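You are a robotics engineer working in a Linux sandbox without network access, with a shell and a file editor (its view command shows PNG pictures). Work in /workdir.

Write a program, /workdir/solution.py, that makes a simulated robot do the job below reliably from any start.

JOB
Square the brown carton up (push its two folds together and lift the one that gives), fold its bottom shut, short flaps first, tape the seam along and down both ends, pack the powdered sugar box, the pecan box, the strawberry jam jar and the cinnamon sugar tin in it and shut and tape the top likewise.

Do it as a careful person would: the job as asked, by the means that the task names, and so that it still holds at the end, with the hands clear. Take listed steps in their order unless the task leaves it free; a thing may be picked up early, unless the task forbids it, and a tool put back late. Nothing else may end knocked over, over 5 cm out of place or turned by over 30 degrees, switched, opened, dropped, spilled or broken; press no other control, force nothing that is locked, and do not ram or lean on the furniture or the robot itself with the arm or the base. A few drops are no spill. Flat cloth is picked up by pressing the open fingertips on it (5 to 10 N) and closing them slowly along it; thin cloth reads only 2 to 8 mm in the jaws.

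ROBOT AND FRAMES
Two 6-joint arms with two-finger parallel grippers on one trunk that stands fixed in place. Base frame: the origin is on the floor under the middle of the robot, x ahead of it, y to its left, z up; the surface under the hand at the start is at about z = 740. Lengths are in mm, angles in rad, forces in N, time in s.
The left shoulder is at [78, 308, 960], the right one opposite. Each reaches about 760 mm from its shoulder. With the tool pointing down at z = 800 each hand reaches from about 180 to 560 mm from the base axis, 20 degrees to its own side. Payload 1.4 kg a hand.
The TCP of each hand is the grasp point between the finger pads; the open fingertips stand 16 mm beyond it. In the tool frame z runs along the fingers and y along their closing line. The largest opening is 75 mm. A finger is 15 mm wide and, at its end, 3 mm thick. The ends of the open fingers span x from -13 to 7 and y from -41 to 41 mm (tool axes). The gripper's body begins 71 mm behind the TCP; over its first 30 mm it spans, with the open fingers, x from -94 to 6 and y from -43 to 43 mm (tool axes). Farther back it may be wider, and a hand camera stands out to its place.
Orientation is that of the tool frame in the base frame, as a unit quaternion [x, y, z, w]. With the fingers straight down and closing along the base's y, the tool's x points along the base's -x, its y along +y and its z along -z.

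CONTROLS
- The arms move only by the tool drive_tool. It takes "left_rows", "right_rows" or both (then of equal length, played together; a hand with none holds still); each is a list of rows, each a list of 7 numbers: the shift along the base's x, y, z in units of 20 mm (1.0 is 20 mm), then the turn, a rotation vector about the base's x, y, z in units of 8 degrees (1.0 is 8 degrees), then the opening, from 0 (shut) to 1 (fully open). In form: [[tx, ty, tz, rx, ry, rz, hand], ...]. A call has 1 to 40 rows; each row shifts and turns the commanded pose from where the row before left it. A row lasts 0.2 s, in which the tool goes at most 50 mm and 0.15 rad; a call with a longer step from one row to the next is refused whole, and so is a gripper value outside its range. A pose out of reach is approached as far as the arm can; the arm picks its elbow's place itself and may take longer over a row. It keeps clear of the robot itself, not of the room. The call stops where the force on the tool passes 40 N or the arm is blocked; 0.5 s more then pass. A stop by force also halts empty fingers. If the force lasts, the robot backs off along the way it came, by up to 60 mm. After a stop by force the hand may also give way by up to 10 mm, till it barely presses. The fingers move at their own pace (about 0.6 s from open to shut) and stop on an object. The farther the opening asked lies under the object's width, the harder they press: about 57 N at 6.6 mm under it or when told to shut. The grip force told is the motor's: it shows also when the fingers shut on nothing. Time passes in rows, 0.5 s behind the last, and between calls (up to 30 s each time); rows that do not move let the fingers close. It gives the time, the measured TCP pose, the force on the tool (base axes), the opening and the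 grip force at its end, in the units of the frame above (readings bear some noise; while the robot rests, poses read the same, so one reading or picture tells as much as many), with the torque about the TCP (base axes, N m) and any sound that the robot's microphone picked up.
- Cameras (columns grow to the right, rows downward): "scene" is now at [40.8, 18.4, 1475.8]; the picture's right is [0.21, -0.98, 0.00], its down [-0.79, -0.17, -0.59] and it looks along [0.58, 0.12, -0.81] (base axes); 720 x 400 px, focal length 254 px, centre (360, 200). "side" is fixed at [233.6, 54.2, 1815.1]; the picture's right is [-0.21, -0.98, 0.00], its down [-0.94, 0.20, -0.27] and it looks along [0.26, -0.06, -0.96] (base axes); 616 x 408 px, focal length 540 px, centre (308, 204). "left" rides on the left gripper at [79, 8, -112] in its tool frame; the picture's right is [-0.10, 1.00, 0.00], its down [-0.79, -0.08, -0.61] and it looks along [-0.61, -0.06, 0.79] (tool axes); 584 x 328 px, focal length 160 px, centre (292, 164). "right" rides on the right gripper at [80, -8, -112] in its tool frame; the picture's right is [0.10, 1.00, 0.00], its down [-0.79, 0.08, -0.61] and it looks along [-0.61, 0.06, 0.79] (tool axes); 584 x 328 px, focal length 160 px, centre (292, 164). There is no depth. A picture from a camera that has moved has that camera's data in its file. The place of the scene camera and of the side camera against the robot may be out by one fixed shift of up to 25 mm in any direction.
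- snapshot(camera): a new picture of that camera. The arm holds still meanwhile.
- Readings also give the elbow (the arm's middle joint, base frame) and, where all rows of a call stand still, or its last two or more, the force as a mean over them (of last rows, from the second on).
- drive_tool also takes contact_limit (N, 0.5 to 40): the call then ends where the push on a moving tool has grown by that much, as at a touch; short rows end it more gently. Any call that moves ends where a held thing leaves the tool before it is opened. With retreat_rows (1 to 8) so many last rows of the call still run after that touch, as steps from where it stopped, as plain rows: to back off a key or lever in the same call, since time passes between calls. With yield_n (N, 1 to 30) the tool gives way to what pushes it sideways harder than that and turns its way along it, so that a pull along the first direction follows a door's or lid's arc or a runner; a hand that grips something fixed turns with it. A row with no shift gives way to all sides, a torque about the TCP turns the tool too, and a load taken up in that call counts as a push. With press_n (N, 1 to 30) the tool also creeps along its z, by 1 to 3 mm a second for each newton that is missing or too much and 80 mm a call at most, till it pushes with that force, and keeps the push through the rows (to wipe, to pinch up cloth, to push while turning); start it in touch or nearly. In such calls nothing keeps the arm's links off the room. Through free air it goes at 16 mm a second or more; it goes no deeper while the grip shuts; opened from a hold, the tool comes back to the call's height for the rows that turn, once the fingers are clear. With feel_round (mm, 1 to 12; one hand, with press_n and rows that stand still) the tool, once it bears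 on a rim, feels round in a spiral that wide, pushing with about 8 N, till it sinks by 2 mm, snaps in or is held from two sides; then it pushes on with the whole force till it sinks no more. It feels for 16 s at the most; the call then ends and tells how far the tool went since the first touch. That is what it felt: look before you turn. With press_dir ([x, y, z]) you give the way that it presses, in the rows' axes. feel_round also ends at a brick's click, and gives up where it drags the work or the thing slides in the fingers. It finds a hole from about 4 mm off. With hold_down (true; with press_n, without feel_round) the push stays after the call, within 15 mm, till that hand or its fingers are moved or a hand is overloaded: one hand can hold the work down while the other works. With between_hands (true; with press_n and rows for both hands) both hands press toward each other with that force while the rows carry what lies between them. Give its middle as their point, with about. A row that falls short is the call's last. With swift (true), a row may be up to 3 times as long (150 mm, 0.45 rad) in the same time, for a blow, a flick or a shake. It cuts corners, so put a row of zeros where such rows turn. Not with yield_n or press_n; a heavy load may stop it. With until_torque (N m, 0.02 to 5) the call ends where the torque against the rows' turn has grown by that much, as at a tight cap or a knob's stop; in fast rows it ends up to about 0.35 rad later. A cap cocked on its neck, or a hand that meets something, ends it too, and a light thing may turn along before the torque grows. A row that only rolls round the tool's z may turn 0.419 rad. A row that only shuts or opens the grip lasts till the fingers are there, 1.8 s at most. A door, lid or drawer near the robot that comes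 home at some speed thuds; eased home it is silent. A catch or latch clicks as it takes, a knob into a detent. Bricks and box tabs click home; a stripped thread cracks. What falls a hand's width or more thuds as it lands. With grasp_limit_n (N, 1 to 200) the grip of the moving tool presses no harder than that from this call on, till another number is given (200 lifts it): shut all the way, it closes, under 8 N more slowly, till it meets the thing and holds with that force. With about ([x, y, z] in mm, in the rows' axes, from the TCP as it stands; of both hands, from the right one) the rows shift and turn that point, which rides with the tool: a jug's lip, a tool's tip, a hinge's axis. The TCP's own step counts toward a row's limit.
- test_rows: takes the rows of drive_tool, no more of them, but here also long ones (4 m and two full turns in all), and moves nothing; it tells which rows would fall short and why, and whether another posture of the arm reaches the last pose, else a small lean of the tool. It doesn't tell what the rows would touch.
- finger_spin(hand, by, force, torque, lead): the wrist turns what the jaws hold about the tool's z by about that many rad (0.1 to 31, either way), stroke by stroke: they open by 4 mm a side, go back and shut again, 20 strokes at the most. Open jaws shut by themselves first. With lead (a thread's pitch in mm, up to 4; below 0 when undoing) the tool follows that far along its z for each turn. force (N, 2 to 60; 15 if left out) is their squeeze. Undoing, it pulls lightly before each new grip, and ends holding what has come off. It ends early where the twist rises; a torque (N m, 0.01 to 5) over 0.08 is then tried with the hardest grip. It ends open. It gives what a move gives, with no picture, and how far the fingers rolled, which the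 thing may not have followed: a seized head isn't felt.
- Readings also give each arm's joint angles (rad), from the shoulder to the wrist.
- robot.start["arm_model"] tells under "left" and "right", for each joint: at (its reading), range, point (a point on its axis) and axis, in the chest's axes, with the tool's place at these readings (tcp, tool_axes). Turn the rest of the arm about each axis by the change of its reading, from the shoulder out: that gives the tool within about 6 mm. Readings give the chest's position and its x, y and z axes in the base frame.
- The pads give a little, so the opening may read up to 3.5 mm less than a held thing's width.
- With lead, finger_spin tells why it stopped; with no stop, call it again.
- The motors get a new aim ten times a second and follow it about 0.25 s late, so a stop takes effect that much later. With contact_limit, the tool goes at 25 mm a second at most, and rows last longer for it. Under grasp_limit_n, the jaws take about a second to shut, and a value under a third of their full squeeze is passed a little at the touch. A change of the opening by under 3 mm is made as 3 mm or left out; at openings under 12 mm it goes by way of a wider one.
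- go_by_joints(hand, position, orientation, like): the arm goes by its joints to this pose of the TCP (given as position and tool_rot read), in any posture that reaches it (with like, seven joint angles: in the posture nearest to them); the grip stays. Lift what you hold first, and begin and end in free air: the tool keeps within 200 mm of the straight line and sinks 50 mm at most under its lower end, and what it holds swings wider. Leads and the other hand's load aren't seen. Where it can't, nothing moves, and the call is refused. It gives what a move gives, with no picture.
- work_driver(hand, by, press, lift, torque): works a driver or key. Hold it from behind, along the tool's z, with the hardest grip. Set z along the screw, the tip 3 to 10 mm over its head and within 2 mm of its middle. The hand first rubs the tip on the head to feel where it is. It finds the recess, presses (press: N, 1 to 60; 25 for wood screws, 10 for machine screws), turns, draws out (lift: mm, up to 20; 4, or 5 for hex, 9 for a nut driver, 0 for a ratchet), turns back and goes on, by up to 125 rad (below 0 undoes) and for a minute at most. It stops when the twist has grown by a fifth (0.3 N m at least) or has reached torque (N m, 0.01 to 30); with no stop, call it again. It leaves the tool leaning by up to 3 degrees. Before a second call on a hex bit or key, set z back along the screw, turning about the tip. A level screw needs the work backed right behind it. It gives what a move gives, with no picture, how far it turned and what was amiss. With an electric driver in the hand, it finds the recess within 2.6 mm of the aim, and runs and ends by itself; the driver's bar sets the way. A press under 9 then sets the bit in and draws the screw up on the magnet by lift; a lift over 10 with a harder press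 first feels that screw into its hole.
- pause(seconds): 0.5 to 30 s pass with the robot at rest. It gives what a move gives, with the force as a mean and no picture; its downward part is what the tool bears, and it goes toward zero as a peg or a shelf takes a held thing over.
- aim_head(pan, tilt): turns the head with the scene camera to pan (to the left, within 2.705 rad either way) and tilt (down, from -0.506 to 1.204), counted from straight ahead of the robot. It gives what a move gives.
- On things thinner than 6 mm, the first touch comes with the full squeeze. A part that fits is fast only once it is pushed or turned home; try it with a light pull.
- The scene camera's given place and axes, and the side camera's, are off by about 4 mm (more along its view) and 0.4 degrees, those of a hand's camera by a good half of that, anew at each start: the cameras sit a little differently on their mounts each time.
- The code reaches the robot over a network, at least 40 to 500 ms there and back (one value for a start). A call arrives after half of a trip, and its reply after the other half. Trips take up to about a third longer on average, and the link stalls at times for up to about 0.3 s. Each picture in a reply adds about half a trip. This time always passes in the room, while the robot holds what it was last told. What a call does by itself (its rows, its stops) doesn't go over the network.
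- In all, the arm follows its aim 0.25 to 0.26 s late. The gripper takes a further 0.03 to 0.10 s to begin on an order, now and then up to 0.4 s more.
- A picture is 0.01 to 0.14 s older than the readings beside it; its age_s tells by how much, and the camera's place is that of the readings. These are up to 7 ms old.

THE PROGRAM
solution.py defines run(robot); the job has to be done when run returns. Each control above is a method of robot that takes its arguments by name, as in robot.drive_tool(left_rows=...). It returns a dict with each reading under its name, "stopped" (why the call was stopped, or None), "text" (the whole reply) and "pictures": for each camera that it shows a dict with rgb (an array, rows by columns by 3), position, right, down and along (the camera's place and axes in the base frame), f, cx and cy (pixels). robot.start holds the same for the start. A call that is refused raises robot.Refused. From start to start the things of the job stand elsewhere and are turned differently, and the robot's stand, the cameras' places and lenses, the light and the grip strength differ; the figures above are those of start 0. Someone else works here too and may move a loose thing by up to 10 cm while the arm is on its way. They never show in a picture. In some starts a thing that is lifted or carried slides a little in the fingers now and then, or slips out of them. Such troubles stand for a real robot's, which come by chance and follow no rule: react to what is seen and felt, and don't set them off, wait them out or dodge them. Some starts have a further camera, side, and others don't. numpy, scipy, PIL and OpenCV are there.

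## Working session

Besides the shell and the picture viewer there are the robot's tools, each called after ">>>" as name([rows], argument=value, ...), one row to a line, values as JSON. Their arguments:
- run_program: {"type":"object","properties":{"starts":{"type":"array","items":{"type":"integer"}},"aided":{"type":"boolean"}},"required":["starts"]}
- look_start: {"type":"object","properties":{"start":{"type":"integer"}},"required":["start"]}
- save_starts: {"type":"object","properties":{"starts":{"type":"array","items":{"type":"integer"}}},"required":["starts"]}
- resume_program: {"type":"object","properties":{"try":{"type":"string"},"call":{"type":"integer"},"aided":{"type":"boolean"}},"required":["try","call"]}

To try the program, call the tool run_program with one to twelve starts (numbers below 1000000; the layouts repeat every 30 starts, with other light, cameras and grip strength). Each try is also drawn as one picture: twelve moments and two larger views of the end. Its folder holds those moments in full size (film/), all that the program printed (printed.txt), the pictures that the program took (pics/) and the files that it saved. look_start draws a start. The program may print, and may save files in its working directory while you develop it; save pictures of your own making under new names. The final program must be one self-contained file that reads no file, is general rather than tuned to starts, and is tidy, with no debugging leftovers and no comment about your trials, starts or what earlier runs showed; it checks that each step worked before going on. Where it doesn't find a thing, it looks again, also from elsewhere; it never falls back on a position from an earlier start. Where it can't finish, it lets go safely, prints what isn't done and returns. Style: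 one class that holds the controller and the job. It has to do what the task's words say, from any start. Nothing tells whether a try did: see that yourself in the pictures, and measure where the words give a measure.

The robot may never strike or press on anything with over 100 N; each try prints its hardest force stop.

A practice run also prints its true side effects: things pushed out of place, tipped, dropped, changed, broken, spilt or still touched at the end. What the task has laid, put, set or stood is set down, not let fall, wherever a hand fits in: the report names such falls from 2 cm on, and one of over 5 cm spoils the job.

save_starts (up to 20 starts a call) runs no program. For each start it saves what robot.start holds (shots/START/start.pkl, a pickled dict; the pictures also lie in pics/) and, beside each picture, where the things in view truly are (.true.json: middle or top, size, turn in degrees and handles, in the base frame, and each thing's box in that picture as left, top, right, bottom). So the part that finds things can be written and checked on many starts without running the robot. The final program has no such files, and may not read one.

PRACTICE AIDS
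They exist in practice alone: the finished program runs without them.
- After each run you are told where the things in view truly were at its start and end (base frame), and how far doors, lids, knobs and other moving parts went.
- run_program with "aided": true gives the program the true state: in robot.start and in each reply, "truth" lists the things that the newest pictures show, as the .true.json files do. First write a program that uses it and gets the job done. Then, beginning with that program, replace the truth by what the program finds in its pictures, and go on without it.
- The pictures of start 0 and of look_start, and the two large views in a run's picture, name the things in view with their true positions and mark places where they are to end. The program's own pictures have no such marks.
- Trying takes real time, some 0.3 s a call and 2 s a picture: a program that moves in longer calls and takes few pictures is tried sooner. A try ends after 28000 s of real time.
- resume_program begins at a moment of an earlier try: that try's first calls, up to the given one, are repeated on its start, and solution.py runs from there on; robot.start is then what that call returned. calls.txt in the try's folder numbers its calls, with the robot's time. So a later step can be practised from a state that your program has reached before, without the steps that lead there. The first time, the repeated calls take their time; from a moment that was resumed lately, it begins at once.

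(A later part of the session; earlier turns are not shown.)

>>> resume_program(try="109_start102", call=792, aided=true)

```text
start 102: the program ran to its end; ended at 1966 s after 247 calls; force stops 0; side effects: none; picture: runs/111_start102/film.png
truly, at the start (base frame, mm): brown carton middle [496.0, -242.0, 742.0], turned -88.0 degrees; powdered sugar box middle [555.0, -36.0, 762.0], turned 90.0 degrees; brown carton inside top [447.0, -243.0, 813.0], turned -88.0 degrees; pecan box middle [555.0, 60.0, 760.0], turned 90.0 degrees; strawberry jam jar middle [457.0, -36.0, 766.0], turned 90.0 degrees; cinnamon sugar tin middle [457.0, 60.0, 764.0], turned 90.0 degrees; brown carton front bottom flap middle [405.0, -244.0, 742.0], turned to 0.0 degrees (shut 90.0, open 0.0); brown carton back bottom flap middle [409.0, -384.0, 751.0], turned to 0.0 degrees (shut 90.0, open 0.0); brown carton left bottom flap middle [408.0, -214.0, 748.0], turned to 0.0 degrees (shut 90.0, open 0.0); brown carton back wall middle [500.0, -382.0, 751.0], turned to 178.0 degrees (shut 90.0, open 0.0); brown carton left wall middle [495.0, -212.0, 748.0], turned to 2.0 degrees (shut 90.0, open 0.0); yellow napkin middle [486.0, 549.0, 764.0], its own corners [[453.0, 579.0, 741.0], [474.0, 431.0, 745.0], [515.0, 575.0, 799.0], [494.0, 673.0, 729.0]], 22% lying open; brown carton left top flap middle [583.0, -209.0, 748.0], turned to 0.0 degrees (shut 90.0, open 0.0); brown carton front top flap middle [587.0, -239.0, 742.0], turned to 0.0 degrees (shut 90.0, open 0.0); brown carton back top flap middle [592.0, -379.0, 751.0], turned to 0.0 degrees (shut 90.0, open 0.0); red tape gun middle [469.0, -568.0, 769.0], turned -9.0 degrees
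truly, at the end (base frame, mm): brown carton middle [474.0, -208.0, 797.0], turned -61.0 degrees; powdered sugar box middle [404.0, -295.0, 765.0], turned 31.0 degrees; brown carton inside top [411.0, -242.0, 748.0], turned -61.0 degrees; pecan box middle [360.0, -227.0, 763.0], turned -148.0 degrees; strawberry jam jar middle [447.0, -269.0, 769.0], turned 75.0 degrees; cinnamon sugar tin middle [403.0, -198.0, 767.0], turned -14.0 degrees; brown carton back top flap middle [382.0, -265.0, 853.0], turned to 89.7 degrees (shut 90.0, open 0.0); brown carton right top flap middle [443.0, -304.0, 849.0], turned to 89.7 degrees (shut 90.0, open 0.0); brown carton back wall middle [351.0, -282.0, 797.0], turned to 92.8 degrees (shut 90.0, open 0.0); brown carton right wall middle [461.0, -334.0, 797.0], turned to 87.2 degrees (shut 90.0, open 0.0); brown carton front top flap middle [442.0, -225.0, 853.0], turned to 90.0 degrees (shut 90.0, open 0.0); brown carton left top flap middle [382.0, -186.0, 849.0], turned to 89.7 degrees (shut 90.0, open 0.0); yellow napkin middle [486.0, 549.0, 764.0], its own corners [[453.0, 579.0, 741.0], [474.0, 431.0, 745.0], [515.0, 575.0, 799.0], [494.0, 673.0, 729.0]], 22% lying open; brown carton back bottom flap middle [382.0, -265.0, 742.0], turned to 90.0 degrees (shut 90.0, open 0.0); red tape gun middle [479.0, -567.0, 769.0], turned -6.0 degrees; brown carton left wall middle [363.0, -156.0, 797.0], turned to 87.2 degrees (shut 90.0, open 0.0)
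truly, parts that move: brown carton front bottom flap turns from 90 (shut) to 0 (open) degrees: 0 at the start, -1.5 to 90.4 on the way, 90 at the end; brown carton back bottom flap turns from 90 (shut) to 0 (open) degrees: 0 at the start, -3.9 to 90.4 on the way, 90 at the end; brown carton left bottom flap turns from 90 (shut) to 0 (open) degrees: 0 at the start, 0 to 159.9 on the way, 89.7 at the end; brown carton back wall turns from 90 (shut) to 0 (open) degrees: 178 at the start, 45 to 178 on the way, 92.8 at the end; brown carton left wall turns from 90 (shut) to 0 (open) degrees: 2 at the start, 2 to 135 on the way, 87.2 at the end; brown carton left top flap turns from 90 (shut) to 0 (open) degrees: 0 at the start, -1.4 to 149.8 on the way, 89.7 at the end; brown carton front top flap turns from 90 (shut) to 0 (open) degrees: 0 at the start, -1.7 to 90.4 on the way, 90 at the end; brown carton back top flap turns from 90 (shut) to 0 (open) degrees: 0 at the start, -4.2 to 90.4 on the way, 89.7 at the end
The carton is packed, and taped at both ends.
folo@792 tato@844 tato@891 tato@1014 puta@1018 end@1039 real 301s cpu 34 | c 412,-245,57 yaw -61 th 93
```

```bash
cd /workdir; grep -n "go_by_joints" runs/111_start102/calls.txt | head; cat tools/lg.sh; tools/lg.sh 111 102 812 822 260; echo; grep -v "^#" runs/109_start121/printed.txt | tail -30 | cut -c1-600
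```

```text
#!/bin/bash
# lg.sh run start from to : log lines of calls from..to without travels
awk -v a=${3:-0} -v b=${4:-99999} '/^#/{n=substr($1,2)+0} n>=a&&n<=b' /workdir/runs/$1_start$2/log.txt | grep -v "travel:[a-z_]* |[^>]*$" | cut -c1-${5:-190}
#812 take_gun:8 r(459,-206,72) e(-2,0,-1) F(0,0,0) w74 | c 413,-238,57 yaw -68 th 93 
  #813 look_at tape  r71/76 d(0,0,-1) (11,-9,0)
#814 take_gun:11 r(462,-204,36) e(-3,-1,3) F(1,1,-1) w75 | c 413,-238,57 yaw -68 th 93 
#815 take_gun:14 r(467,-198,42) e(3,5,9) F(1,0,-2) w22 | c 413,-238,57 yaw -68 th 93 
#816 take_gun:21 r(435,-208,15) e(-5,2,-26) F(-1,-1,1) w22 R(480,-9,-5) | c 413,-238,57 yaw -68 th 93 
  #818 hold (-1,-2,2) (0,-5,-1)
  #821 look s60 r(96,-6,29)d(0,-6,-5) R(90,-6,33) err(9,13,0,-1) 

Trouble with "stand the carton up": the left fingers have missed the flap
Trouble with "pack the things": the cinnamon sugar tin has been moved
Trouble with "pack the things": the fingers have missed the powdered sugar box
Trouble with "pack the things": the fingers have missed the powdered sugar box
Trouble with "pack the things": the fingers have missed the powdered sugar box
Trouble with "pack the things": the fingers have missed the powdered sugar box
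Trouble with "tape the top": the carton does not come to the work spot
fith@0 meha@6 lata@22 sqca@40 stca@84! fica@96 sqca@97 stca@125 fosh@149 fosh@164 folo@179 tabo@256 tabo@328 tabo@419 tuca@441 path@464 path@504 path@531 path@554 path@582 path@606! fica@615 path@616 path@642! fica@663 path@664! fica@680 path@681! fica@700 path@701! fica@720 path@721 path@748 fosh@773 fosh@789 folo@831 tato@910 tato@955 tato@1084! end@1163 real 1625s cpu 149 | c 416,-228,58 yaw -55 th 88 
```

```bash
cd /workdir; cat src/c_things.py
```

```text
    # ------------------------------------------------------------------ seeing the carton

    @staticmethod
    def carton_values(carton):
        return vec(*carton.foot[:2], carton.yaw, carton.shear, 0, 0, 0, *carton.flaps.values(), *carton.under.values())

    @staticmethod
    def carton_from(carton, values):
        return changed(carton, foot=vec(*values[:2], TABLE), yaw=values[2], shear=values[3] if values[3] > 8 else FLAT,
                       flaps=dict(zip(SIDES, values[7:11])))

    @staticmethod
    def carton_plates(carton, values):
        """The carton's faces for (x, y, yaw, shear, rise, two tilts, four flaps, the four at the other end)."""
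        axes, shear = rot_z(values[2]), values[3]
        if carton.hinge:
            middle = vec(*values[:2], TABLE + carton.hinge - 51.5)
        else:
            middle, axes = vec(*values[:2], TABLE) + axes @ vec(70 * cos(shear), 0, CARD + 70 * sin(shear)), axes @ rot_x(90)
        upper, lower = dict(zip(SIDES, values[7:11])), dict(zip(SIDES, values[11:]))
        plates = tube_plates(middle, axes, shear, upper, lower, carton.shear == FLAT)
        return shifted(plates, middle, vec(0, 0, *values[4:7], 0))

    @staticmethod
    def carton_spread(carton, shift, loose):
        """How far each of the carton's values may be off; a loose carton may hang askew in a hand."""
        flat = carton.shear == FLAT
        flaps = [.5 if flat or carton.taped else 4 if carton.hinge else 2] * 4
        under = [.5 if flat or carton.under['near'] > 45 else 2.5] * 4
        return vec(shift, shift, shift / 2.5, 0.3 if flat else 3, *vec(1, .4, .4) * (6 if loose else 1), *flaps, *under)

    def track(self, view, carton, shift, loose=False):
        """Fits the carton to one picture; tells the fit, with the carton that it gives."""
        fit = self.fit(view, lambda values: self.carton_plates(carton, values), self.carton_values(carton),
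                       np.diag(self.carton_spread(carton, shift, loose) ** 2), BROWN)
        fit.carton = self.carton_from(carton, fit.values)
        return fit

    def swing_flaps(self, view, carton, names):
        """The carton with each of these flaps at the angle where it best matches the picture."""
        def worth(option):
            marks = self.contours(view, self.carton_plates(option, self.carton_values(option)))
            return (self.match(view, BROWN, 1, marks.pixels, marks.layer) - .25).sum()

        for name in names:
            now = carton.flaps[name]
            options = [changed(carton, flaps={**carton.flaps, name: angle})
                       for angle in (now, *range(-6, 125 if name in HANDS else 95, 6))]
            carton = max(options, key=lambda option: worth(option) - min(1.5, abs(option.flaps[name] - now) / 10))
        return carton

    def find_carton(self, view, shapes, middle, reach):
        """The best fit of any of these shapes, turned any way, within reach of a place."""
        rough = []
        for shape in shapes:
            rest = self.carton_values(shape)[3:]
            stand_out = self.scan(view, lambda v: self.carton_plates(shape, vec(*v, *rest)), 'card', middle, reach, -90, 180)
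            grid = product(*(at + vec(-80, 0, 80) for at in middle[:2]), (-135, -90, -45, 0))
            for (x, y, yaw), shift in [(place.values, 8) for place in stand_out] + [(place, 40) for place in grid]:
                rough.append(self.track(view, changed(shape, foot=vec(x, y, TABLE), yaw=yaw), shift))
        rough.sort(key=lambda fit: (.4 - fit.share) * fit.points)
        return max((self.track(view, fit.carton, 8) for fit in rough[:4]), key=lambda fit: fit.score)

    def other_shapes(self):
        """How else the carton may lie or stand at this point of the job."""
        def shape(hinge, flaps, under):
            return changed(self.carton, hinge=hinge, shear=88, flaps=flaps, under=under, taped=flaps is SHUT)

        if any(thing.done for thing in self.things):
            return []
        if not self.sealed:
            return [shape(0, STRAIGHT, STRAIGHT), shape(HINGE_INVERTED, STRAIGHT, STRAIGHT)]
        return [shape(0, STRAIGHT, SHUT), shape(HINGE_UPRIGHT, STRAIGHT, SHUT), shape(HINGE_INVERTED, SHUT, STRAIGHT)]

    def look(self, *hands, flaps=(), shears=(), anyhow=False, loose=False, least=.5):
        """Measures the carton, and these hands against it.

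        It may have other angles at these flaps, have one of these shears, or lie anyhow.
        """
        cameras = ['scene', *(hand for hand in hands if hand != self.gun.held)]
        views, old = [self.picture(camera) for camera in cameras], self.carton
        fit = max((self.track(views[0], changed(old, shear=shear), shift, loose)
                   for shear, shift in product((old.shear, *shears), (8, 30))), key=lambda fit: fit.score)
        if flaps:
            fit = self.track(views[0], self.swing_flaps(views[0], fit.carton, flaps), 8, loose)
        if fit.share < (.6 if anyhow else .52):
            other = self.find_carton(views[0], [fit.carton, *self.other_shapes() * anyhow], old.foot, 140)
            fit = other if other.share > .5 and other.score > fit.score + 3 else fit
        if fit.share < .42 and fit.points > 40:
            raise Trouble('the carton does not show as it should')
        carton = fit.carton
        if carton.taped:
            carton.yaw = old.yaw + wrap(carton.yaw - old.yaw, 180)
        values, _ = self.measure(views, lambda values: self.carton_plates(carton, values),
                                 self.carton_values(carton), self.carton_spread(carton, 4, loose), BROWN, least)
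        self.carton, self.views = self.carton_from(carton, values), dict(zip(cameras, views))
        if self.gun.held in hands:
            self.sight_roller(views[0])

    def look_at_flaps(self, **how):
        """Looks at the standing carton with no hand on it: long flaps that stay down are held by tape."""
        self.look(flaps=('near', 'far'), **how)
        flaps = self.carton.flaps
        taped = flaps['near'] + flaps['far'] > 140
        self.carton = changed(self.carton, taped=taped, flaps=dict(SHUT) if taped else flaps)

    def carried(self, w, old):
        """A waypoint that was meant for the carton as it was thought to stand before."""
        turn = rot_z(self.carton.yaw - old.yaw)
        return changed(w, point=self.carton.foot + turn @ (w.point - old.foot), rot=turn @ w.rot)

    def line_up(self, **ways):
        """Takes hands to waypoints close to the carton, and puts them right by what the cameras show."""
        for hand, w in ways.items():
            if np.linalg.norm(self.aim(hand).point - w.point) > 45:
                self.travel(hand, w)
        for _ in range(3):
            old = self.carton
            self.go(10, **ways)
            self.settle(*ways)
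            self.look(*ways)
            if np.linalg.norm(self.carton.foot - old.foot) > 30 or abs(self.carton.yaw - old.yaw) > 12:
                raise Trouble('the carton is not where it was')
            ways = {hand: self.carried(w, old) for hand, w in ways.items()}
            miss = max(np.linalg.norm(self.aim(hand).point - w.point) for hand, w in ways.items())
            if miss < 9:
                break
        if miss > 3:
            self.go(10, **ways)

    def tape_shows(self, camera, xs=(), end=0):
        """Whether tape shows on the seam at these places along it, and at three down an end wall.

        Tape is redder than the card beside it; where it gleams, it is bluer as well.
        """
        view, top = self.views[camera], self.carton.hinge + 6
        points = np.array([self.at(x, 0, top) for x in xs]
                          + [self.at(104 * end, 0, top - down) for down in (11, 26, 42) if end])
        on, beside = (np.median([[self.read(channel, self.project(view, points + self.along(0, y, 0)))
                                  for channel in cv2.split(view.light)] for y in ys], 0)
                      for ys in ((-15, -9, 9, 15), (-48, -40, 40, 48)))
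        red, green, blue = on - beside
        return (red - green + .75 * np.maximum(0, blue - green) > .045) & self.shows(view, points)

    # ------------------------------------------------------------------ seeing the other things

    def thing_plates(self, thing, foot, yaw, whole=True):
        """A thing's faces, or only what shows in its tint. A round thing that has a turn lies on its side."""
        radius, height = thing.size[0] / 2, thing.size[2]
        if thing is self.gun:
            return placed(GUN_RED, foot, rot_z(yaw))
        if not thing.disc:
            return box_plates(*self.thing_block(changed(thing, foot=foot, yaw=yaw)))
        if thing.period:
            return placed(can_plates(-UP * height / 2, radius, height), foot + UP * radius, rot_z(yaw) @ rot_y(90))
        label = disc_plates(foot + UP * height, thing.disc, True)
        return np.vstack([label, can_plates(foot, radius, height - .3)]) if whole else label

    def find(self, view, thing, middle, reach, others=()):
        """Looks for a thing near a place and apart from others, and notes where it is if it shows."""
        def build(values, whole=True):
            return self.thing_plates(thing, vec(*values[:2], middle[2] + sum(values[3:])), values[2], whole)

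        best, values = .2 if thing.disc else .16, None
        tint = 'tape' if thing.disc and thing.period else thing.tint
        for place in self.scan(view, lambda v: build(v, False), tint, middle, reach, thing.yaw, thing.period):
            fit = self.fit(view, build, vec(*place.values, 0), np.diag(np.square((5, 5, 4, 2.5))), thing.edges)
            apart = all(math.dist(fit.values[:2], other.foot[:2]) > 42 for other in others)
            worth = place.score * fit.share * fit.points / max(20, len(self.contours(view, build(fit.values), False).rim))
            if apart and worth > best:
                best, values = worth, fit.values
        if values is not None:
            thing.foot = vec(*values[:2], middle[2])
            thing.yaw += wrap(values[2] - thing.yaw, thing.period) if thing.period else 0
        return values is not None

    def look_at(self, thing, hand):
        """Measures a thing and the hand against it; tells how far it is from where it was thought to be."""
        def build(values):
            return self.thing_plates(thing, vec(*values[:2], thing.foot[2]), values[2])

        self.settle(hand)
        view, old = self.picture(hand), vec(*thing.foot[:2], thing.yaw)
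        near, far = (self.fit(view, lambda v: shifted(build(v[:3]), view.pivot, v[3:]), vec(*old, *np.zeros(6)),
                              np.diag(vec(shift, shift, 5, *HAND_DOUBT * 1.3) ** 2), thing.edges) for shift in (6, 30))
        start = far.values[:3] if far.score > near.score + 4 else old
        values, fits = self.measure([view], build, start, (6, 6, 4), thing.edges, .4)
        if not fits[hand].good:
            raise Trouble(f'the {thing.name} is not where it was')
        thing.foot, thing.yaw = vec(*values[:2], thing.foot[2]), values[2] if thing.period else thing.yaw
        return math.dist(values[:2], old[:2])

    def gun_in_hand(self, hold):
        """The gun's origin and axes, for a pose of the right tool in the gun's own frame."""
        point, rot = self.pose('right')
        return point - rot @ hold.rot.T @ hold.point, rot @ hold.rot.T

    def check_hold(self):
        """Measures how the gun lies in the fingers; tells by how many degrees it has turned in them."""
        def slid(move):
            return way(TAPING_HOLD.point + move[:3], turned(move[3:]) @ TAPING_HOLD.rot)

        hold = self.gun.hold
        start = vec(*(hold.point - TAPING_HOLD.point), *turn_of(hold.rot @ TAPING_HOLD.rot.T)) * (1, 0, 0, 0, 1, 0)
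        fit = self.fit(self.picture('right', cargo=False), lambda move: placed(GUN_RED, *self.gun_in_hand(slid(move))),
                       start, np.diag(np.square((6, 2, 3, 1.5, 4, 1.5))), 'red')
        if fit.share > .5:
            self.gun.hold = slid(fit.values)
        return np.linalg.norm(turn_of(self.gun.hold.rot @ TAPING_HOLD.rot.T))

    def sight_roller(self, view):
        """Puts the right hand's place right by where the scene camera shows the gun, and by the depth felt."""
        arm = self.arm['right']
        origin, axes = self.gun_in_hand(self.gun.hold)
        middle, roller = origin + axes @ vec(30, 0, 29), origin + axes @ ROLLER
        fit = self.fit(view, lambda move: shifted(placed(GUN_RED, origin, axes), middle, move),
                       np.zeros(6), np.diag(np.square((5, 5, 5, 2, 2, 2))), 'red')
        if fit.share > .5:
            arm.bias = arm.bias + middle + fit.values[:3] + turned(fit.values[3:]) @ (roller - middle) - roller
        sight = unit(roller - view.place)
        arm.bias = arm.bias + sight * (self.depth - arm.bias @ sight)

    def find_edge(self, view):
        """The table's near edge: the last place, going out, that is much darker than its top."""
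        points = np.array([[(x, y, TABLE) for y in range(-500, 301, 20)] for x in range(120, 460, 4)])
        red = np.quantile(self.read(view.light[..., 0], self.project(view, points)), .65, axis=1)
        return points[np.flatnonzero(red < red[-12:].mean() - .3).max(initial=0), 0, 0] + 4

    def find_things(self, view, reach=150, toppled=False):
        """Finds the tray and the things still to be packed, upright or toppled, and tells which of these show."""
        if self.sealed:
            corners = [self.at(*corner) for corner in product((-102, 102), (-72, 72), (0, 180))]
            cv2.fillConvexPoly(view.free, cv2.convexHull(np.int32(self.project(view, np.array(corners)))), 0)
        tray, found = self.tray, []
        self.find(view, tray, *((vec(480, 130, TABLE), 280) if tray.foot is None else (tray.foot, reach)))
        for thing in self.things if tray.foot is not None else ():
            middle = tray.foot + UP * 4 if thing.foot is None else thing.foot
            thing.period = 180 * (toppled or not thing.disc)
            if not thing.done and not thing.held and self.find(view, thing, middle, reach, found):
                found.append(thing)
        return found

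    def find_gun(self, middle, reach):
        """Looks for the tape gun near a place, from the right hand and then from the head."""
        self.gun.seen = any(self.find(self.picture(camera), self.gun, middle, reach) for camera in ('right', 'scene'))
        return self.gun.seen

    def seek_gun(self):
        """Looks for the tape gun round where it last was, with the right hand at one place after another."""
        for lookout in (self.aside('right'), LOOKOUT, moved(LOOKOUT, vec(-70, -80, 0))):
            self.travel('right', lookout)
            if self.find_gun(self.gun.foot, 200):
                return
        raise Trouble('the tape gun does not show')

    def face_work(self, turn=GLANCES[0]):
        if np.abs(vec(*self.reply['head pan, tilt']) - turn).max() > .03:
            self.call('aim_head', pan=turn[0], tilt=turn[1])

    def glances(self):
        """Pictures of the table with the head turned the usual way, then other ways."""
        for turn in GLANCES:
            self.face_work(turn)
            yield self.picture('scene')

    def find_again(self):
        """Looks for the carton, however it may lie now."""
        self.face_work(GLANCES[(self.lost - 1) % 3])
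        if self.carton.hinge:
            self.look_at_flaps(shears=() if self.sealed or self.folded else (55, 70, 85), anyhow=True)
        else:
            self.look(shears=(FLAT, 20, 35, 50, 65, 78, 88), anyhow=True)
        self.face_work()
        self.lost = 0

    def survey(self):
        """Finds the table's edge, the flat carton, the tray with the things, and the tape gun."""
        flat = Record(foot=ZERO, yaw=-90, shear=FLAT, hinge=0, flaps=STRAIGHT, under=STRAIGHT, taped=False)
        for hand in HANDS:
            self.step(hand, UP * max(0, 970 - self.where(hand)[2]))
        self.go(40, by_joints=True, left=self.aside('left'), right=LOOKOUT)
        for view in self.glances():
            self.edge = self.edge or self.find_edge(view)
            fit = self.find_carton(view, [flat], vec(470, -230, TABLE), 240)
            self.carton = fit.carton if fit.share > .5 else self.carton
            self.find_things(view)
            self.find_gun(vec(490, -560, TABLE), 200)
            missing = [thing.name for thing in (self.tray, *self.things, self.gun) if thing.foot is None]
            if self.carton and not missing:
                self.face_work()
                return self.choose_spot()
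        raise Trouble('nothing shows of the ' + ', '.join(missing or ['carton']))

    def show_carton(self, hand, roll):
        """Has a hand, rolled so far, look at the flat carton; tells whether that gave a clear fit."""
        middle = self.at(70, 0, 130)
        out = unit((middle - self.arm[hand].base) * (1, 1, 0))
        heading = atan2(out[1], out[0])
        options = ((None, [way(middle - out * back, tool(heading, tilt, heading + roll), grip=OPEN)])
                   for back, tilt in product(range(30, 400, 30), (0, 15, 30, 44)))
        self.park(HANDS[hand == 'left'])
        self.travel(hand, self.choose(hand, options, self.room(), 0, 12)[2][0])
        self.look(hand, least=.555)
        return self.views[hand].share > 0

    def calibrate(self):
        """Shows each hand the flat carton twice, to learn how far off the joints and the scene camera read."""
        for hand, rolls in (('right', (180, 105, 145, -120)), ('left', (-90, -150, 150, -120))):
            clear = 0
            for roll in rolls:
                clear += clear < 2 and self.show_carton(hand, roll)
        self.park(*HANDS)
        self.look()
        self.find_things(self.views['scene'], 60)
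        self.find_gun(self.gun.foot, 60)
        self.choose_rest()
        self.calibrated = True
```

```bash
cd /workdir; tail -3 runs/111_start102/calls.txt | cut -c1-300; grep -c "reach" runs/111_start102/calls.txt runs/109_start*/calls.txt runs/109_start*/log.txt; tools/lg.sh 109 121 955 1163 200 | grep -v "travel\|settle" | head -120
```

```text
1037 1963.5 s drive_tool
1038 1963.6 s snapshot
1039 1965.8 s drive_tool
runs/111_start102/calls.txt:0
runs/109_start102/calls.txt:0
runs/109_start104/calls.txt:0
runs/109_start113/calls.txt:0
runs/109_start116/calls.txt:0
runs/109_start121/calls.txt:0
runs/109_start127/calls.txt:0
runs/109_start130/calls.txt:0
runs/109_start135/calls.txt:0
runs/109_start31/calls.txt:0
runs/109_start75/calls.txt:0
runs/109_start102/log.txt:1
runs/109_start104/log.txt:0
runs/109_start113/log.txt:0
runs/109_start116/log.txt:0
runs/109_start121/log.txt:0
runs/109_start127/log.txt:0
runs/109_start130/log.txt:0
runs/109_start135/log.txt:0
runs/109_start31/log.txt:0
runs/109_start75/log.txt:0
#955 set_gun:12 r(350,-215,138) e(-2,0,-1) F(-1,-1,2) w75 | c 413,-207,57 yaw -55 th 88 
== tape the top 1 (call 955)
  #964 look s61 l69 r63 l(-131,-41,87)d(-2,-1,-3) r(133,-2,79)d(4,0,-1) err(5,3,0,-1) 
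#966 bring_to_spot:8 l(-115,-41,79) e(-11,1,-10) F(9,-1,-5) w0 r(120,3,79) e(16,3,-2) F(-2,-1,4) w0 | c 414,-205,57 yaw -54 th 88 
#967 bring_to_spot:9 l(-114,-37,80) e(-10,5,-9) F(13,0,-5) w0 r(112,2,78) e(8,2,-3) F(-5,-2,4) w0 | c 405,-208,58 yaw -48 th 88 
#968 bring_to_spot:10 l(-102,-31,75) e(-16,-5,-14) F(8,1,-1) w0 r(127,-4,78) e(2,3,-3) F(-4,-3,6) w0 | c 408,-224,57 yaw -48 th 88 
  #969 look s58 err(6,2,0,-1) 
#970 bring_to_spot:19 l(-104,36,71) e(-21,-12,-18) F(2,1,4) w0 r(123,-14,78) e(5,5,-3) F(-5,-1,4) w0 | c 410,-230,57 yaw -51 th 88 
  #971 look s61 err(5,2,0,-1) 
#972 bring_to_spot:19 l(-94,84,75) e(-16,-8,-14) F(3,-1,3) w0 r(120,-10,78) e(11,-2,-3) F(-5,1,4) w0 | c 428,-220,57 yaw -65 th 88 
#973 let_go:bring_to_spot l(-154,40,86) e(-2,-4,1) F(-3,0,3) w0 r(148,-42,126) e(-2,2,-2) F(1,-2,5) w0 | c 428,-220,57 yaw -65 th 88 
  #974 look s59 err(4,5,0,-1) 
  #978 look s57 r67 r(198,55,86)d(2,-2,-4) err(4,5,0,-1) 
   tape scene {} ....########
   tape scene {'end': -1} ...
   tape right {'end': 1} ###
  #987 look s51 l61 r70 l(-35,104,87)d(7,5,-1) r(-1,-109,77)d(0,-6,1) err(4,5,0,0) 
#989 bring_to_spot:8 l(-46,82,87) e(-4,8,-2) F(0,-1,1) w0 r(-1,-81,76) e(-1,-7,-5) F(0,-1,5) w0 | c 434,-218,57 yaw -63 th 88 
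#990 bring_to_spot:9 l(-45,79,87) e(-3,5,-2) F(0,-5,1) w0 r(-1,-80,76) e(-1,-6,-5) F(-1,3,5) w0 | c 435,-218,57 yaw -63 th 88 
#991 bring_to_spot:10 l(-78,-51,80) e(-10,-3,-9) F(8,2,-3) w0 r(73,6,79) e(-3,1,-2) F(-3,-2,3) w0 | c 437,-200,57 yaw -145 th 88 
  #992 look s51 err(4,-5,0,0) 
#993 bring_to_spot:19 l(-66,61,84) e(-3,8,-5) F(1,-5,0) w0 r(-49,-97,81) e(8,3,0) F(-4,3,6) w0 | c 427,-223,57 yaw -145 th 88 
  #994 look s50 err(4,-6,-1,0) 
#995 bring_to_spot:19 l(-36,75,85) e(-6,6,-5) F(1,1,4) w0 r(-31,-83,81) e(10,2,0) F(-3,3,5) w0 | c 424,-225,57 yaw -145 th 88 
#996 let_go:bring_to_spot l(-50,111,97) e(-4,0,3) F(1,4,3) w0 r(-57,-117,130) e(3,3,-1) F(-2,-1,6) w0 | c 424,-225,57 yaw -145 th 88 
  #997 look s57 err(4,-5,0,0) 
  #1006 look s60 l63 r67 l(-132,-39,83)d(-1,6,0) r(134,1,82)d(5,1,2) err(-3,5,0,-1) 
#1008 bring_to_spot:8 l(-115,-45,85) e(-11,-3,-4) F(1,0,1) w0 r(110,-3,77) e(6,-3,-4) F(1,0,6) w0 | c 430,-222,57 yaw -145 th 88 
#1009 bring_to_spot:9 l(-111,-44,86) e(-7,-2,-3) F(5,0,1) w0 r(109,-4,77) e(5,-4,-4) F(-2,0,7) w0 | c 430,-222,57 yaw -145 th 88 
#1010 bring_to_spot:10 l(27,-115,81) e(1,-9,-8) F(0,7,-1) w0 r(2,107,80) e(-2,2,-1) F(1,-4,3) w0 | c 437,-206,57 yaw -55 th 88 
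  #1011 look s56 err(4,4,0,0) 
#1012 bring_to_spot:19 l(-101,-52,79) e(-11,-1,-10) F(6,0,0) w0 r(121,-49,80) e(-1,9,-1) F(-3,-3,6) w0 | c 424,-222,57 yaw -57 th 88 
  #1013 look s57 err(3,4,0,0) 
#1014 bring_to_spot:19 l(-101,-26,78) e(-12,-5,-11) F(4,0,2) w0 r(120,-30,80) e(-2,9,-1) F(-3,-3,5) w0 | c 422,-227,57 yaw -58 th 88 
#1015 let_go:bring_to_spot l(-145,-42,90) e(-1,-5,1) F(-4,1,3) w0 r(148,-59,128) e(-3,2,-2) F(1,-2,6) w0 | c 422,-227,57 yaw -58 th 88 
  #1016 look s58 err(4,4,0,-1) 
  #1021 look_at tape  r79/68 d(2,-4,6) (4,-5,1)
#1022 take_gun:8 r(347,-194,65) e(-4,0,-4) F(-1,-1,1) w75 | c 422,-227,57 yaw -58 th 88 
  #1026 look_at tape  r80/72 d(4,-5,11) (4,-6,1)
#1027 take_gun:11 r(359,-194,30) e(2,0,1) F(-1,0,0) w75 | c 422,-227,57 yaw -58 th 88 
#1028 take_gun:14 r(360,-193,30) e(3,0,1) F(-1,0,0) w22 | c 422,-227,57 yaw -58 th 88 
#1029 take_gun:21 r(341,-194,51) e(-2,3,7) F(-1,-1,0) w22 R(391,-2,53) | c 422,-227,57 yaw -58 th 88 
  #1031 hold (-2,1,0) (0,-1,0)
  #1037 look s59 l71 r(147,-1,-20)d(1,-1,-4) l(-155,-5,81)d(-7,2,-3) R(139,-2,-14) err(4,4,0,-1) 
#1039 roll_end:4 l(-114,-3,87) e(-3,-3,0) F(3,1,-2) w0 r(119,-1,-19) e(-3,-1,-1) F(0,0,1) w22 R(115,-2,-12) | c 422,-227,57 yaw -58 th 88 
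  #1040 look s57 r(121,-2,-18)d(2,-1,1) R(115,-2,-12) err(4,4,0,-1) 
#1041 roll_end:6 l(-114,-4,78) e(-10,-4,-9) F(4,1,-2) w0 r(121,1,-19) e(6,0,-1) F(0,-1,2) w22 R(115,-1,-14) | c 422,-227,57 yaw -58 th 88 
#1042 roll_end:7 l(-112,-3,82) e(-8,-3,-5) F(10,0,-2) w0 r(114,1,-19) e(-1,0,-1) F(-6,-1,1) w22 R(115,0,-14) | c 422,-227,57 yaw -58 th 88   >>heard: rip
  #1043 look s57 r(117,-2,-17)d(3,-3,1) R(115,0,-14) err(5,4,0,-1) 
#1044 roll_end:10 r(118,3,-35) e(3,0,-1) F(-6,0,0) w22 R(115,1,-33) | c 423,-227,57 yaw -55 th 88   >>heard: rip
  #1045 look s56 r(117,-2,-35)d(0,0,0) R(114,0,-33) err(4,4,0,0) 
#1046 roll_end:13 r(117,4,-53) e(2,-1,-3) F(-6,-1,1) w22 R(115,4,-51) | c 420,-229,57 yaw -54 th 88   >>heard: rip
#1047 roll_end:14 l(-123,-4,85) e(-4,-4,-2) F(4,1,-3) w0 r(132,5,-41) e(-3,1,1) F(1,-1,3) w22 R(121,8,-40) | c 421,-230,57 yaw -53 th 88 
#1048 roll_end:16 l(-166,-4,87) e(-2,-4,0) F(3,1,-2) w0 r(121,5,63) e(-4,1,3) F(0,-2,3) w22 R(113,8,65) | c 421,-230,57 yaw -53 th 88   >>heard: snap
  #1049 look s59 R(113,8,65) err(4,3,0,-1) 
   tape scene {} .
  #1050 hold (-2,1,0) (0,-1,0)
  #1055 look s60 r(89,5,33)d(-4,4,-2) R(82,4,38) err(4,3,0,-1) 
#1057 roll_seam:6 r(89,-1,9) e(-6,-5,-2) F(0,0,-5) w22 R(84,3,10) | c 421,-230,57 yaw -53 th 88   >>heard: rip
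  #1058 look s58 r(88,2,9)d(-1,3,0) R(84,3,10) err(4,4,0,-1) 
#1059 roll_seam:9 r(25,0,9) e(-15,-3,-2) F(0,-2,-3) w22 R(20,-1,10) | c 421,-230,57 yaw -53 th 88   >>heard: rip, rip
  #1060 look s58 r(25,-1,9)d(0,-1,0) R(20,-1,10) err(4,4,0,-1) 
#1061 roll_seam:10 r(-29,1,8) e(-14,-2,-3) F(0,-3,-2) w22 R(-35,1,11) | c 421,-230,57 yaw -53 th 88   >>heard: rip, rip
#1062 roll_seam:11 r(121,1,57) e(-4,1,-3) F(0,-2,3) w22 R(117,3,57) | c 421,-230,57 yaw -53 th 88   >>heard: snap
  #1063 look s58 R(117,3,57) err(4,3,0,-1) 
   tape scene {} #.
  #1064 hold (-7,2,-1) (0,-3,0)
  #1067 look s59 r(101,-2,35)d(2,-2,1) R(94,-3,39) err(4,4,0,-1) 
#1069 roll_seam:6 r(93,-4,4) e(-7,-8,-7) F(0,0,-4) w22 R(86,-4,10) | c 421,-230,57 yaw -53 th 88   >>heard: rip
  #1070 look s58 r(95,-4,6)d(2,0,2) R(86,-4,10) err(4,4,0,-1) 
#1071 roll_seam:9 r(62,3,6) e(-18,-4,-5) F(0,-2,-3) w22 R(52,2,11) | c 421,-230,57 yaw -53 th 88   >>heard: rip
  #1072 look s56 r(61,3,5)d(0,0,0) R(52,2,11) err(4,4,0,-1) 
#1073 roll_seam:10 r(45,1,5) e(-15,-3,-6) F(0,-2,-3) w22 R(36,0,12) | c 421,-230,57 yaw -53 th 88   >>heard: rip
#1074 roll_seam:11 r(122,1,58) e(-3,0,-2) F(0,-2,4) w22 R(113,1,62) | c 421,-230,57 yaw -53 th 88   >>heard: snap
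  #1075 look s60 R(113,1,62) err(5,4,0,-1) 
   tape scene {} ##
#1077 set_gun:5 r(331,-218,-82) e(-2,2,-3) F(-2,-1,1) w22 R(416,-34,-77) | c 421,-230,57 yaw -53 th 88 
#1081 set_gun:7 r(337,-220,-86) e(3,0,4) F(0,0,0) w22 R(417,-33,-81) | c 421,-230,57 yaw -53 th 88 
#1082 set_gun:10 r(337,-221,30) e(3,-1,2) F(0,0,0) w22 | c 421,-230,57 yaw -53 th 88 
#1083 set_gun:11 r(334,-221,28) e(0,-1,0) F(0,0,0) w74 | c 421,-230,57 yaw -53 th 88 
#1084 set_gun:12 r(320,-221,136) e(-1,1,-1) F(-1,-1,2) w74 | c 421,-230,57 yaw -53 th 88 
== tape the top 2 (call 1084)
  #1093 look s56 l66 r63 l(-131,-43,84)d(0,-2,-3) r(133,2,80)d(3,1,-1) err(5,4,0,-1) 
#1095 bring_to_spot:8 l(-116,-42,77) e(-12,0,-12) F(9,-1,-5) w0 r(116,8,79) e(12,8,-2) F(-2,-2,2) w0 | c 421,-225,57 yaw -52 th 88 
#1096 bring_to_spot:9 l(-113,-38,81) e(-9,4,-8) F(10,0,-4) w0 r(112,8,79) e(8,8,-2) F(-5,-2,2) w0 | c 415,-228,57 yaw -48 th 88 
#1097 bring_to_spot:10 l(-117,-22,80) e(-8,-5,-9) F(3,1,2) w0 r(110,4,80) e(7,8,-1) F(-5,-2,2) w0 | c 408,-231,58 yaw -45 th 88 
  #1098 look s53 err(6,5,1,-1) 
#1099 bring_to_spot:19 l(-108,53,74) e(-19,-13,-15) F(1,1,4) w0 r(111,-23,79) e(9,4,-2) F(-5,0,4) w0 | c 404,-228,57 yaw -54 th 88 
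  #1100 look s59 err(4,3,0,-1) 
#1101 bring_to_spot:19 l(-92,90,76) e(-14,-6,-13) F(4,-1,2) w0 r(121,2,79) e(8,-1,-2) F(-5,2,1) w0 | c 430,-215,57 yaw -68 th 88 
#1102 let_go:bring_to_spot l(-153,48,86) e(-1,-5,0) F(-4,0,3) w0 r(142,-39,129) e(-3,2,-1) F(1,-2,5) w0 | c 431,-215,57 yaw -68 th 88 
  #1103 look s58 err(3,5,0,-1) 
  #1112 look s56 l66 r62 l(-130,-43,87)d(1,4,-2) r(133,0,80)d(4,0,0) err(4,5,0,-1) 
#1114 bring_to_spot:8 l(-116,-48,77) e(-12,-6,-12) F(5,1,-2) w0 r(118,5,80) e(14,5,-1) F(-2,0,1) w0 | c 431,-210,57 yaw -67 th 88 
#1115 bring_to_spot:9 l(-114,-45,80) e(-10,-3,-9) F(6,1,0) w0 r(111,4,80) e(7,4,-1) F(-5,-2,2) w0 | c 420,-211,57 yaw -60 th 88 
#1116 bring_to_spot:10 l(-103,-67,76) e(-13,-7,-13) F(8,3,-2) w0 r(113,12,80) e(3,3,-1) F(-4,-2,3) w0 | c 415,-218,57 yaw -52 th 88 
  #1117 look s59 err(5,3,0,-2) 
#1118 bring_to_spot:19 l(-105,4,71) e(-18,-9,-18) F(1,1,4) w0 r(124,-13,80) e(2,8,-1) F(-4,-2,5) w0 | c 415,-225,57 yaw -53 th 88 
  #1119 look s57 err(5,3,0,-1) 
#1120 bring_to_spot:19 l(-106,33,67) e(-22,-16,-22) F(1,1,5) w0 r(123,-12,80) e(6,7,-1) F(-5,-1,5) w0 | c 415,-229,57 yaw -54 th 88 
#1121 let_go:bring_to_spot l(-156,-1,76) e(-1,-5,-1) F(-6,1,5) w0 r(151,-39,129) e(-2,4,-1) F(1,-2,5) w0 | c 417,-230,57 yaw -55 th 88 
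  #1122 look s61 err(4,4,0,-1) 
  #1131 look s58 l67 r62 l(-129,-45,85)d(0,-2,-3) r(135,-1,79)d(1,0,-1) err(5,3,0,-1) 
#1133 bring_to_spot:8 l(-114,-41,79) e(-10,1,-10) F(7,-1,-3) w0 r(120,1,78) e(16,1,-3) F(-2,-1,5) w0 | c 417,-227,57 yaw -53 th 88 
#1134 bring_to_spot:9 l(-113,-37,80) e(-9,5,-9) F(11,0,-4) w0 r(112,0,78) e(8,0,-3) F(-5,-2,5) w0 | c 407,-231,58 yaw -47 th 88 
#1135 bring_to_spot:10 l(-114,-22,81) e(-8,-6,-8) F(3,1,1) w0 r(112,3,78) e(7,1,-3) F(-5,-1,5) w0 | c 408,-230,57 yaw -47 th 88 
  #1136 look s53 err(5,3,0,-1) 
#1137 bring_to_spot:19 l(-110,46,72) e(-19,-13,-17) F(4,1,2) w0 r(117,-10,77) e(9,4,-4) F(-5,-1,5) w0 | c 406,-231,58 yaw -48 th 88 
  #1138 look s57 err(4,2,1,-1) 
#1139 bring_to_spot:19 l(-86,107,74) e(-15,-7,-15) F(3,-1,3) w0 r(113,-11,78) e(11,-2,-3) F(-5,2,4) w0 | c 430,-211,58 yaw -69 th 88 
#1140 let_go:bring_to_spot l(-155,55,83) e(-1,-4,-1) F(-3,0,2) w0 r(139,-43,125) e(-4,2,-2) F(1,-2,6) w0 | c 430,-211,58 yaw -69 th 88 
  #1141 look s55 err(3,5,0,-1) 
  #1150 look s52 l67 r62 l(-130,-43,87)d(1,-1,-1) r(132,0,82)d(2,-1,-1) err(4,6,0,-1) 
#1151 bring_to_spot:8 l(-116,-44,78) e(-12,-2,-11) F(3,0,-1) w0 r(116,6,79) e(12,6,-2) F(-2,-1,3) w0 | c 431,-206,58 yaw -67 th 88 
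#1152 bring_to_spot:9 l(-114,-42,80) e(-10,0,-9) F(5,1,0) w0 r(111,4,79) e(7,4,-2) F(-5,-2,3) w0 | c 421,-208,58 yaw -62 th 88 
#1153 bring_to_spot:10 l(-98,-70,75) e(-11,-8,-14) F(5,2,1) w0 r(115,15,79) e(2,6,-2) F(-3,-3,4) w0 | c 416,-218,58 yaw -51 th 88 
  #1154 look s60 err(6,3,0,-2) 
#1155 bring_to_spot:19 l(-107,9,71) e(-17,-8,-18) F(2,1,4) w0 r(120,-19,79) e(2,7,-2) F(-4,-2,4) w0 | c 413,-226,58 yaw -54 th 88 
  #1156 look s60 err(5,4,0,-1) 
#1157 bring_to_spot:19 l(-106,34,69) e(-21,-14,-20) F(3,1,3) w0 r(123,-6,79) e(4,7,-2) F(-4,-1,4) w0 | c 416,-228,58 yaw -55 th 88 
```

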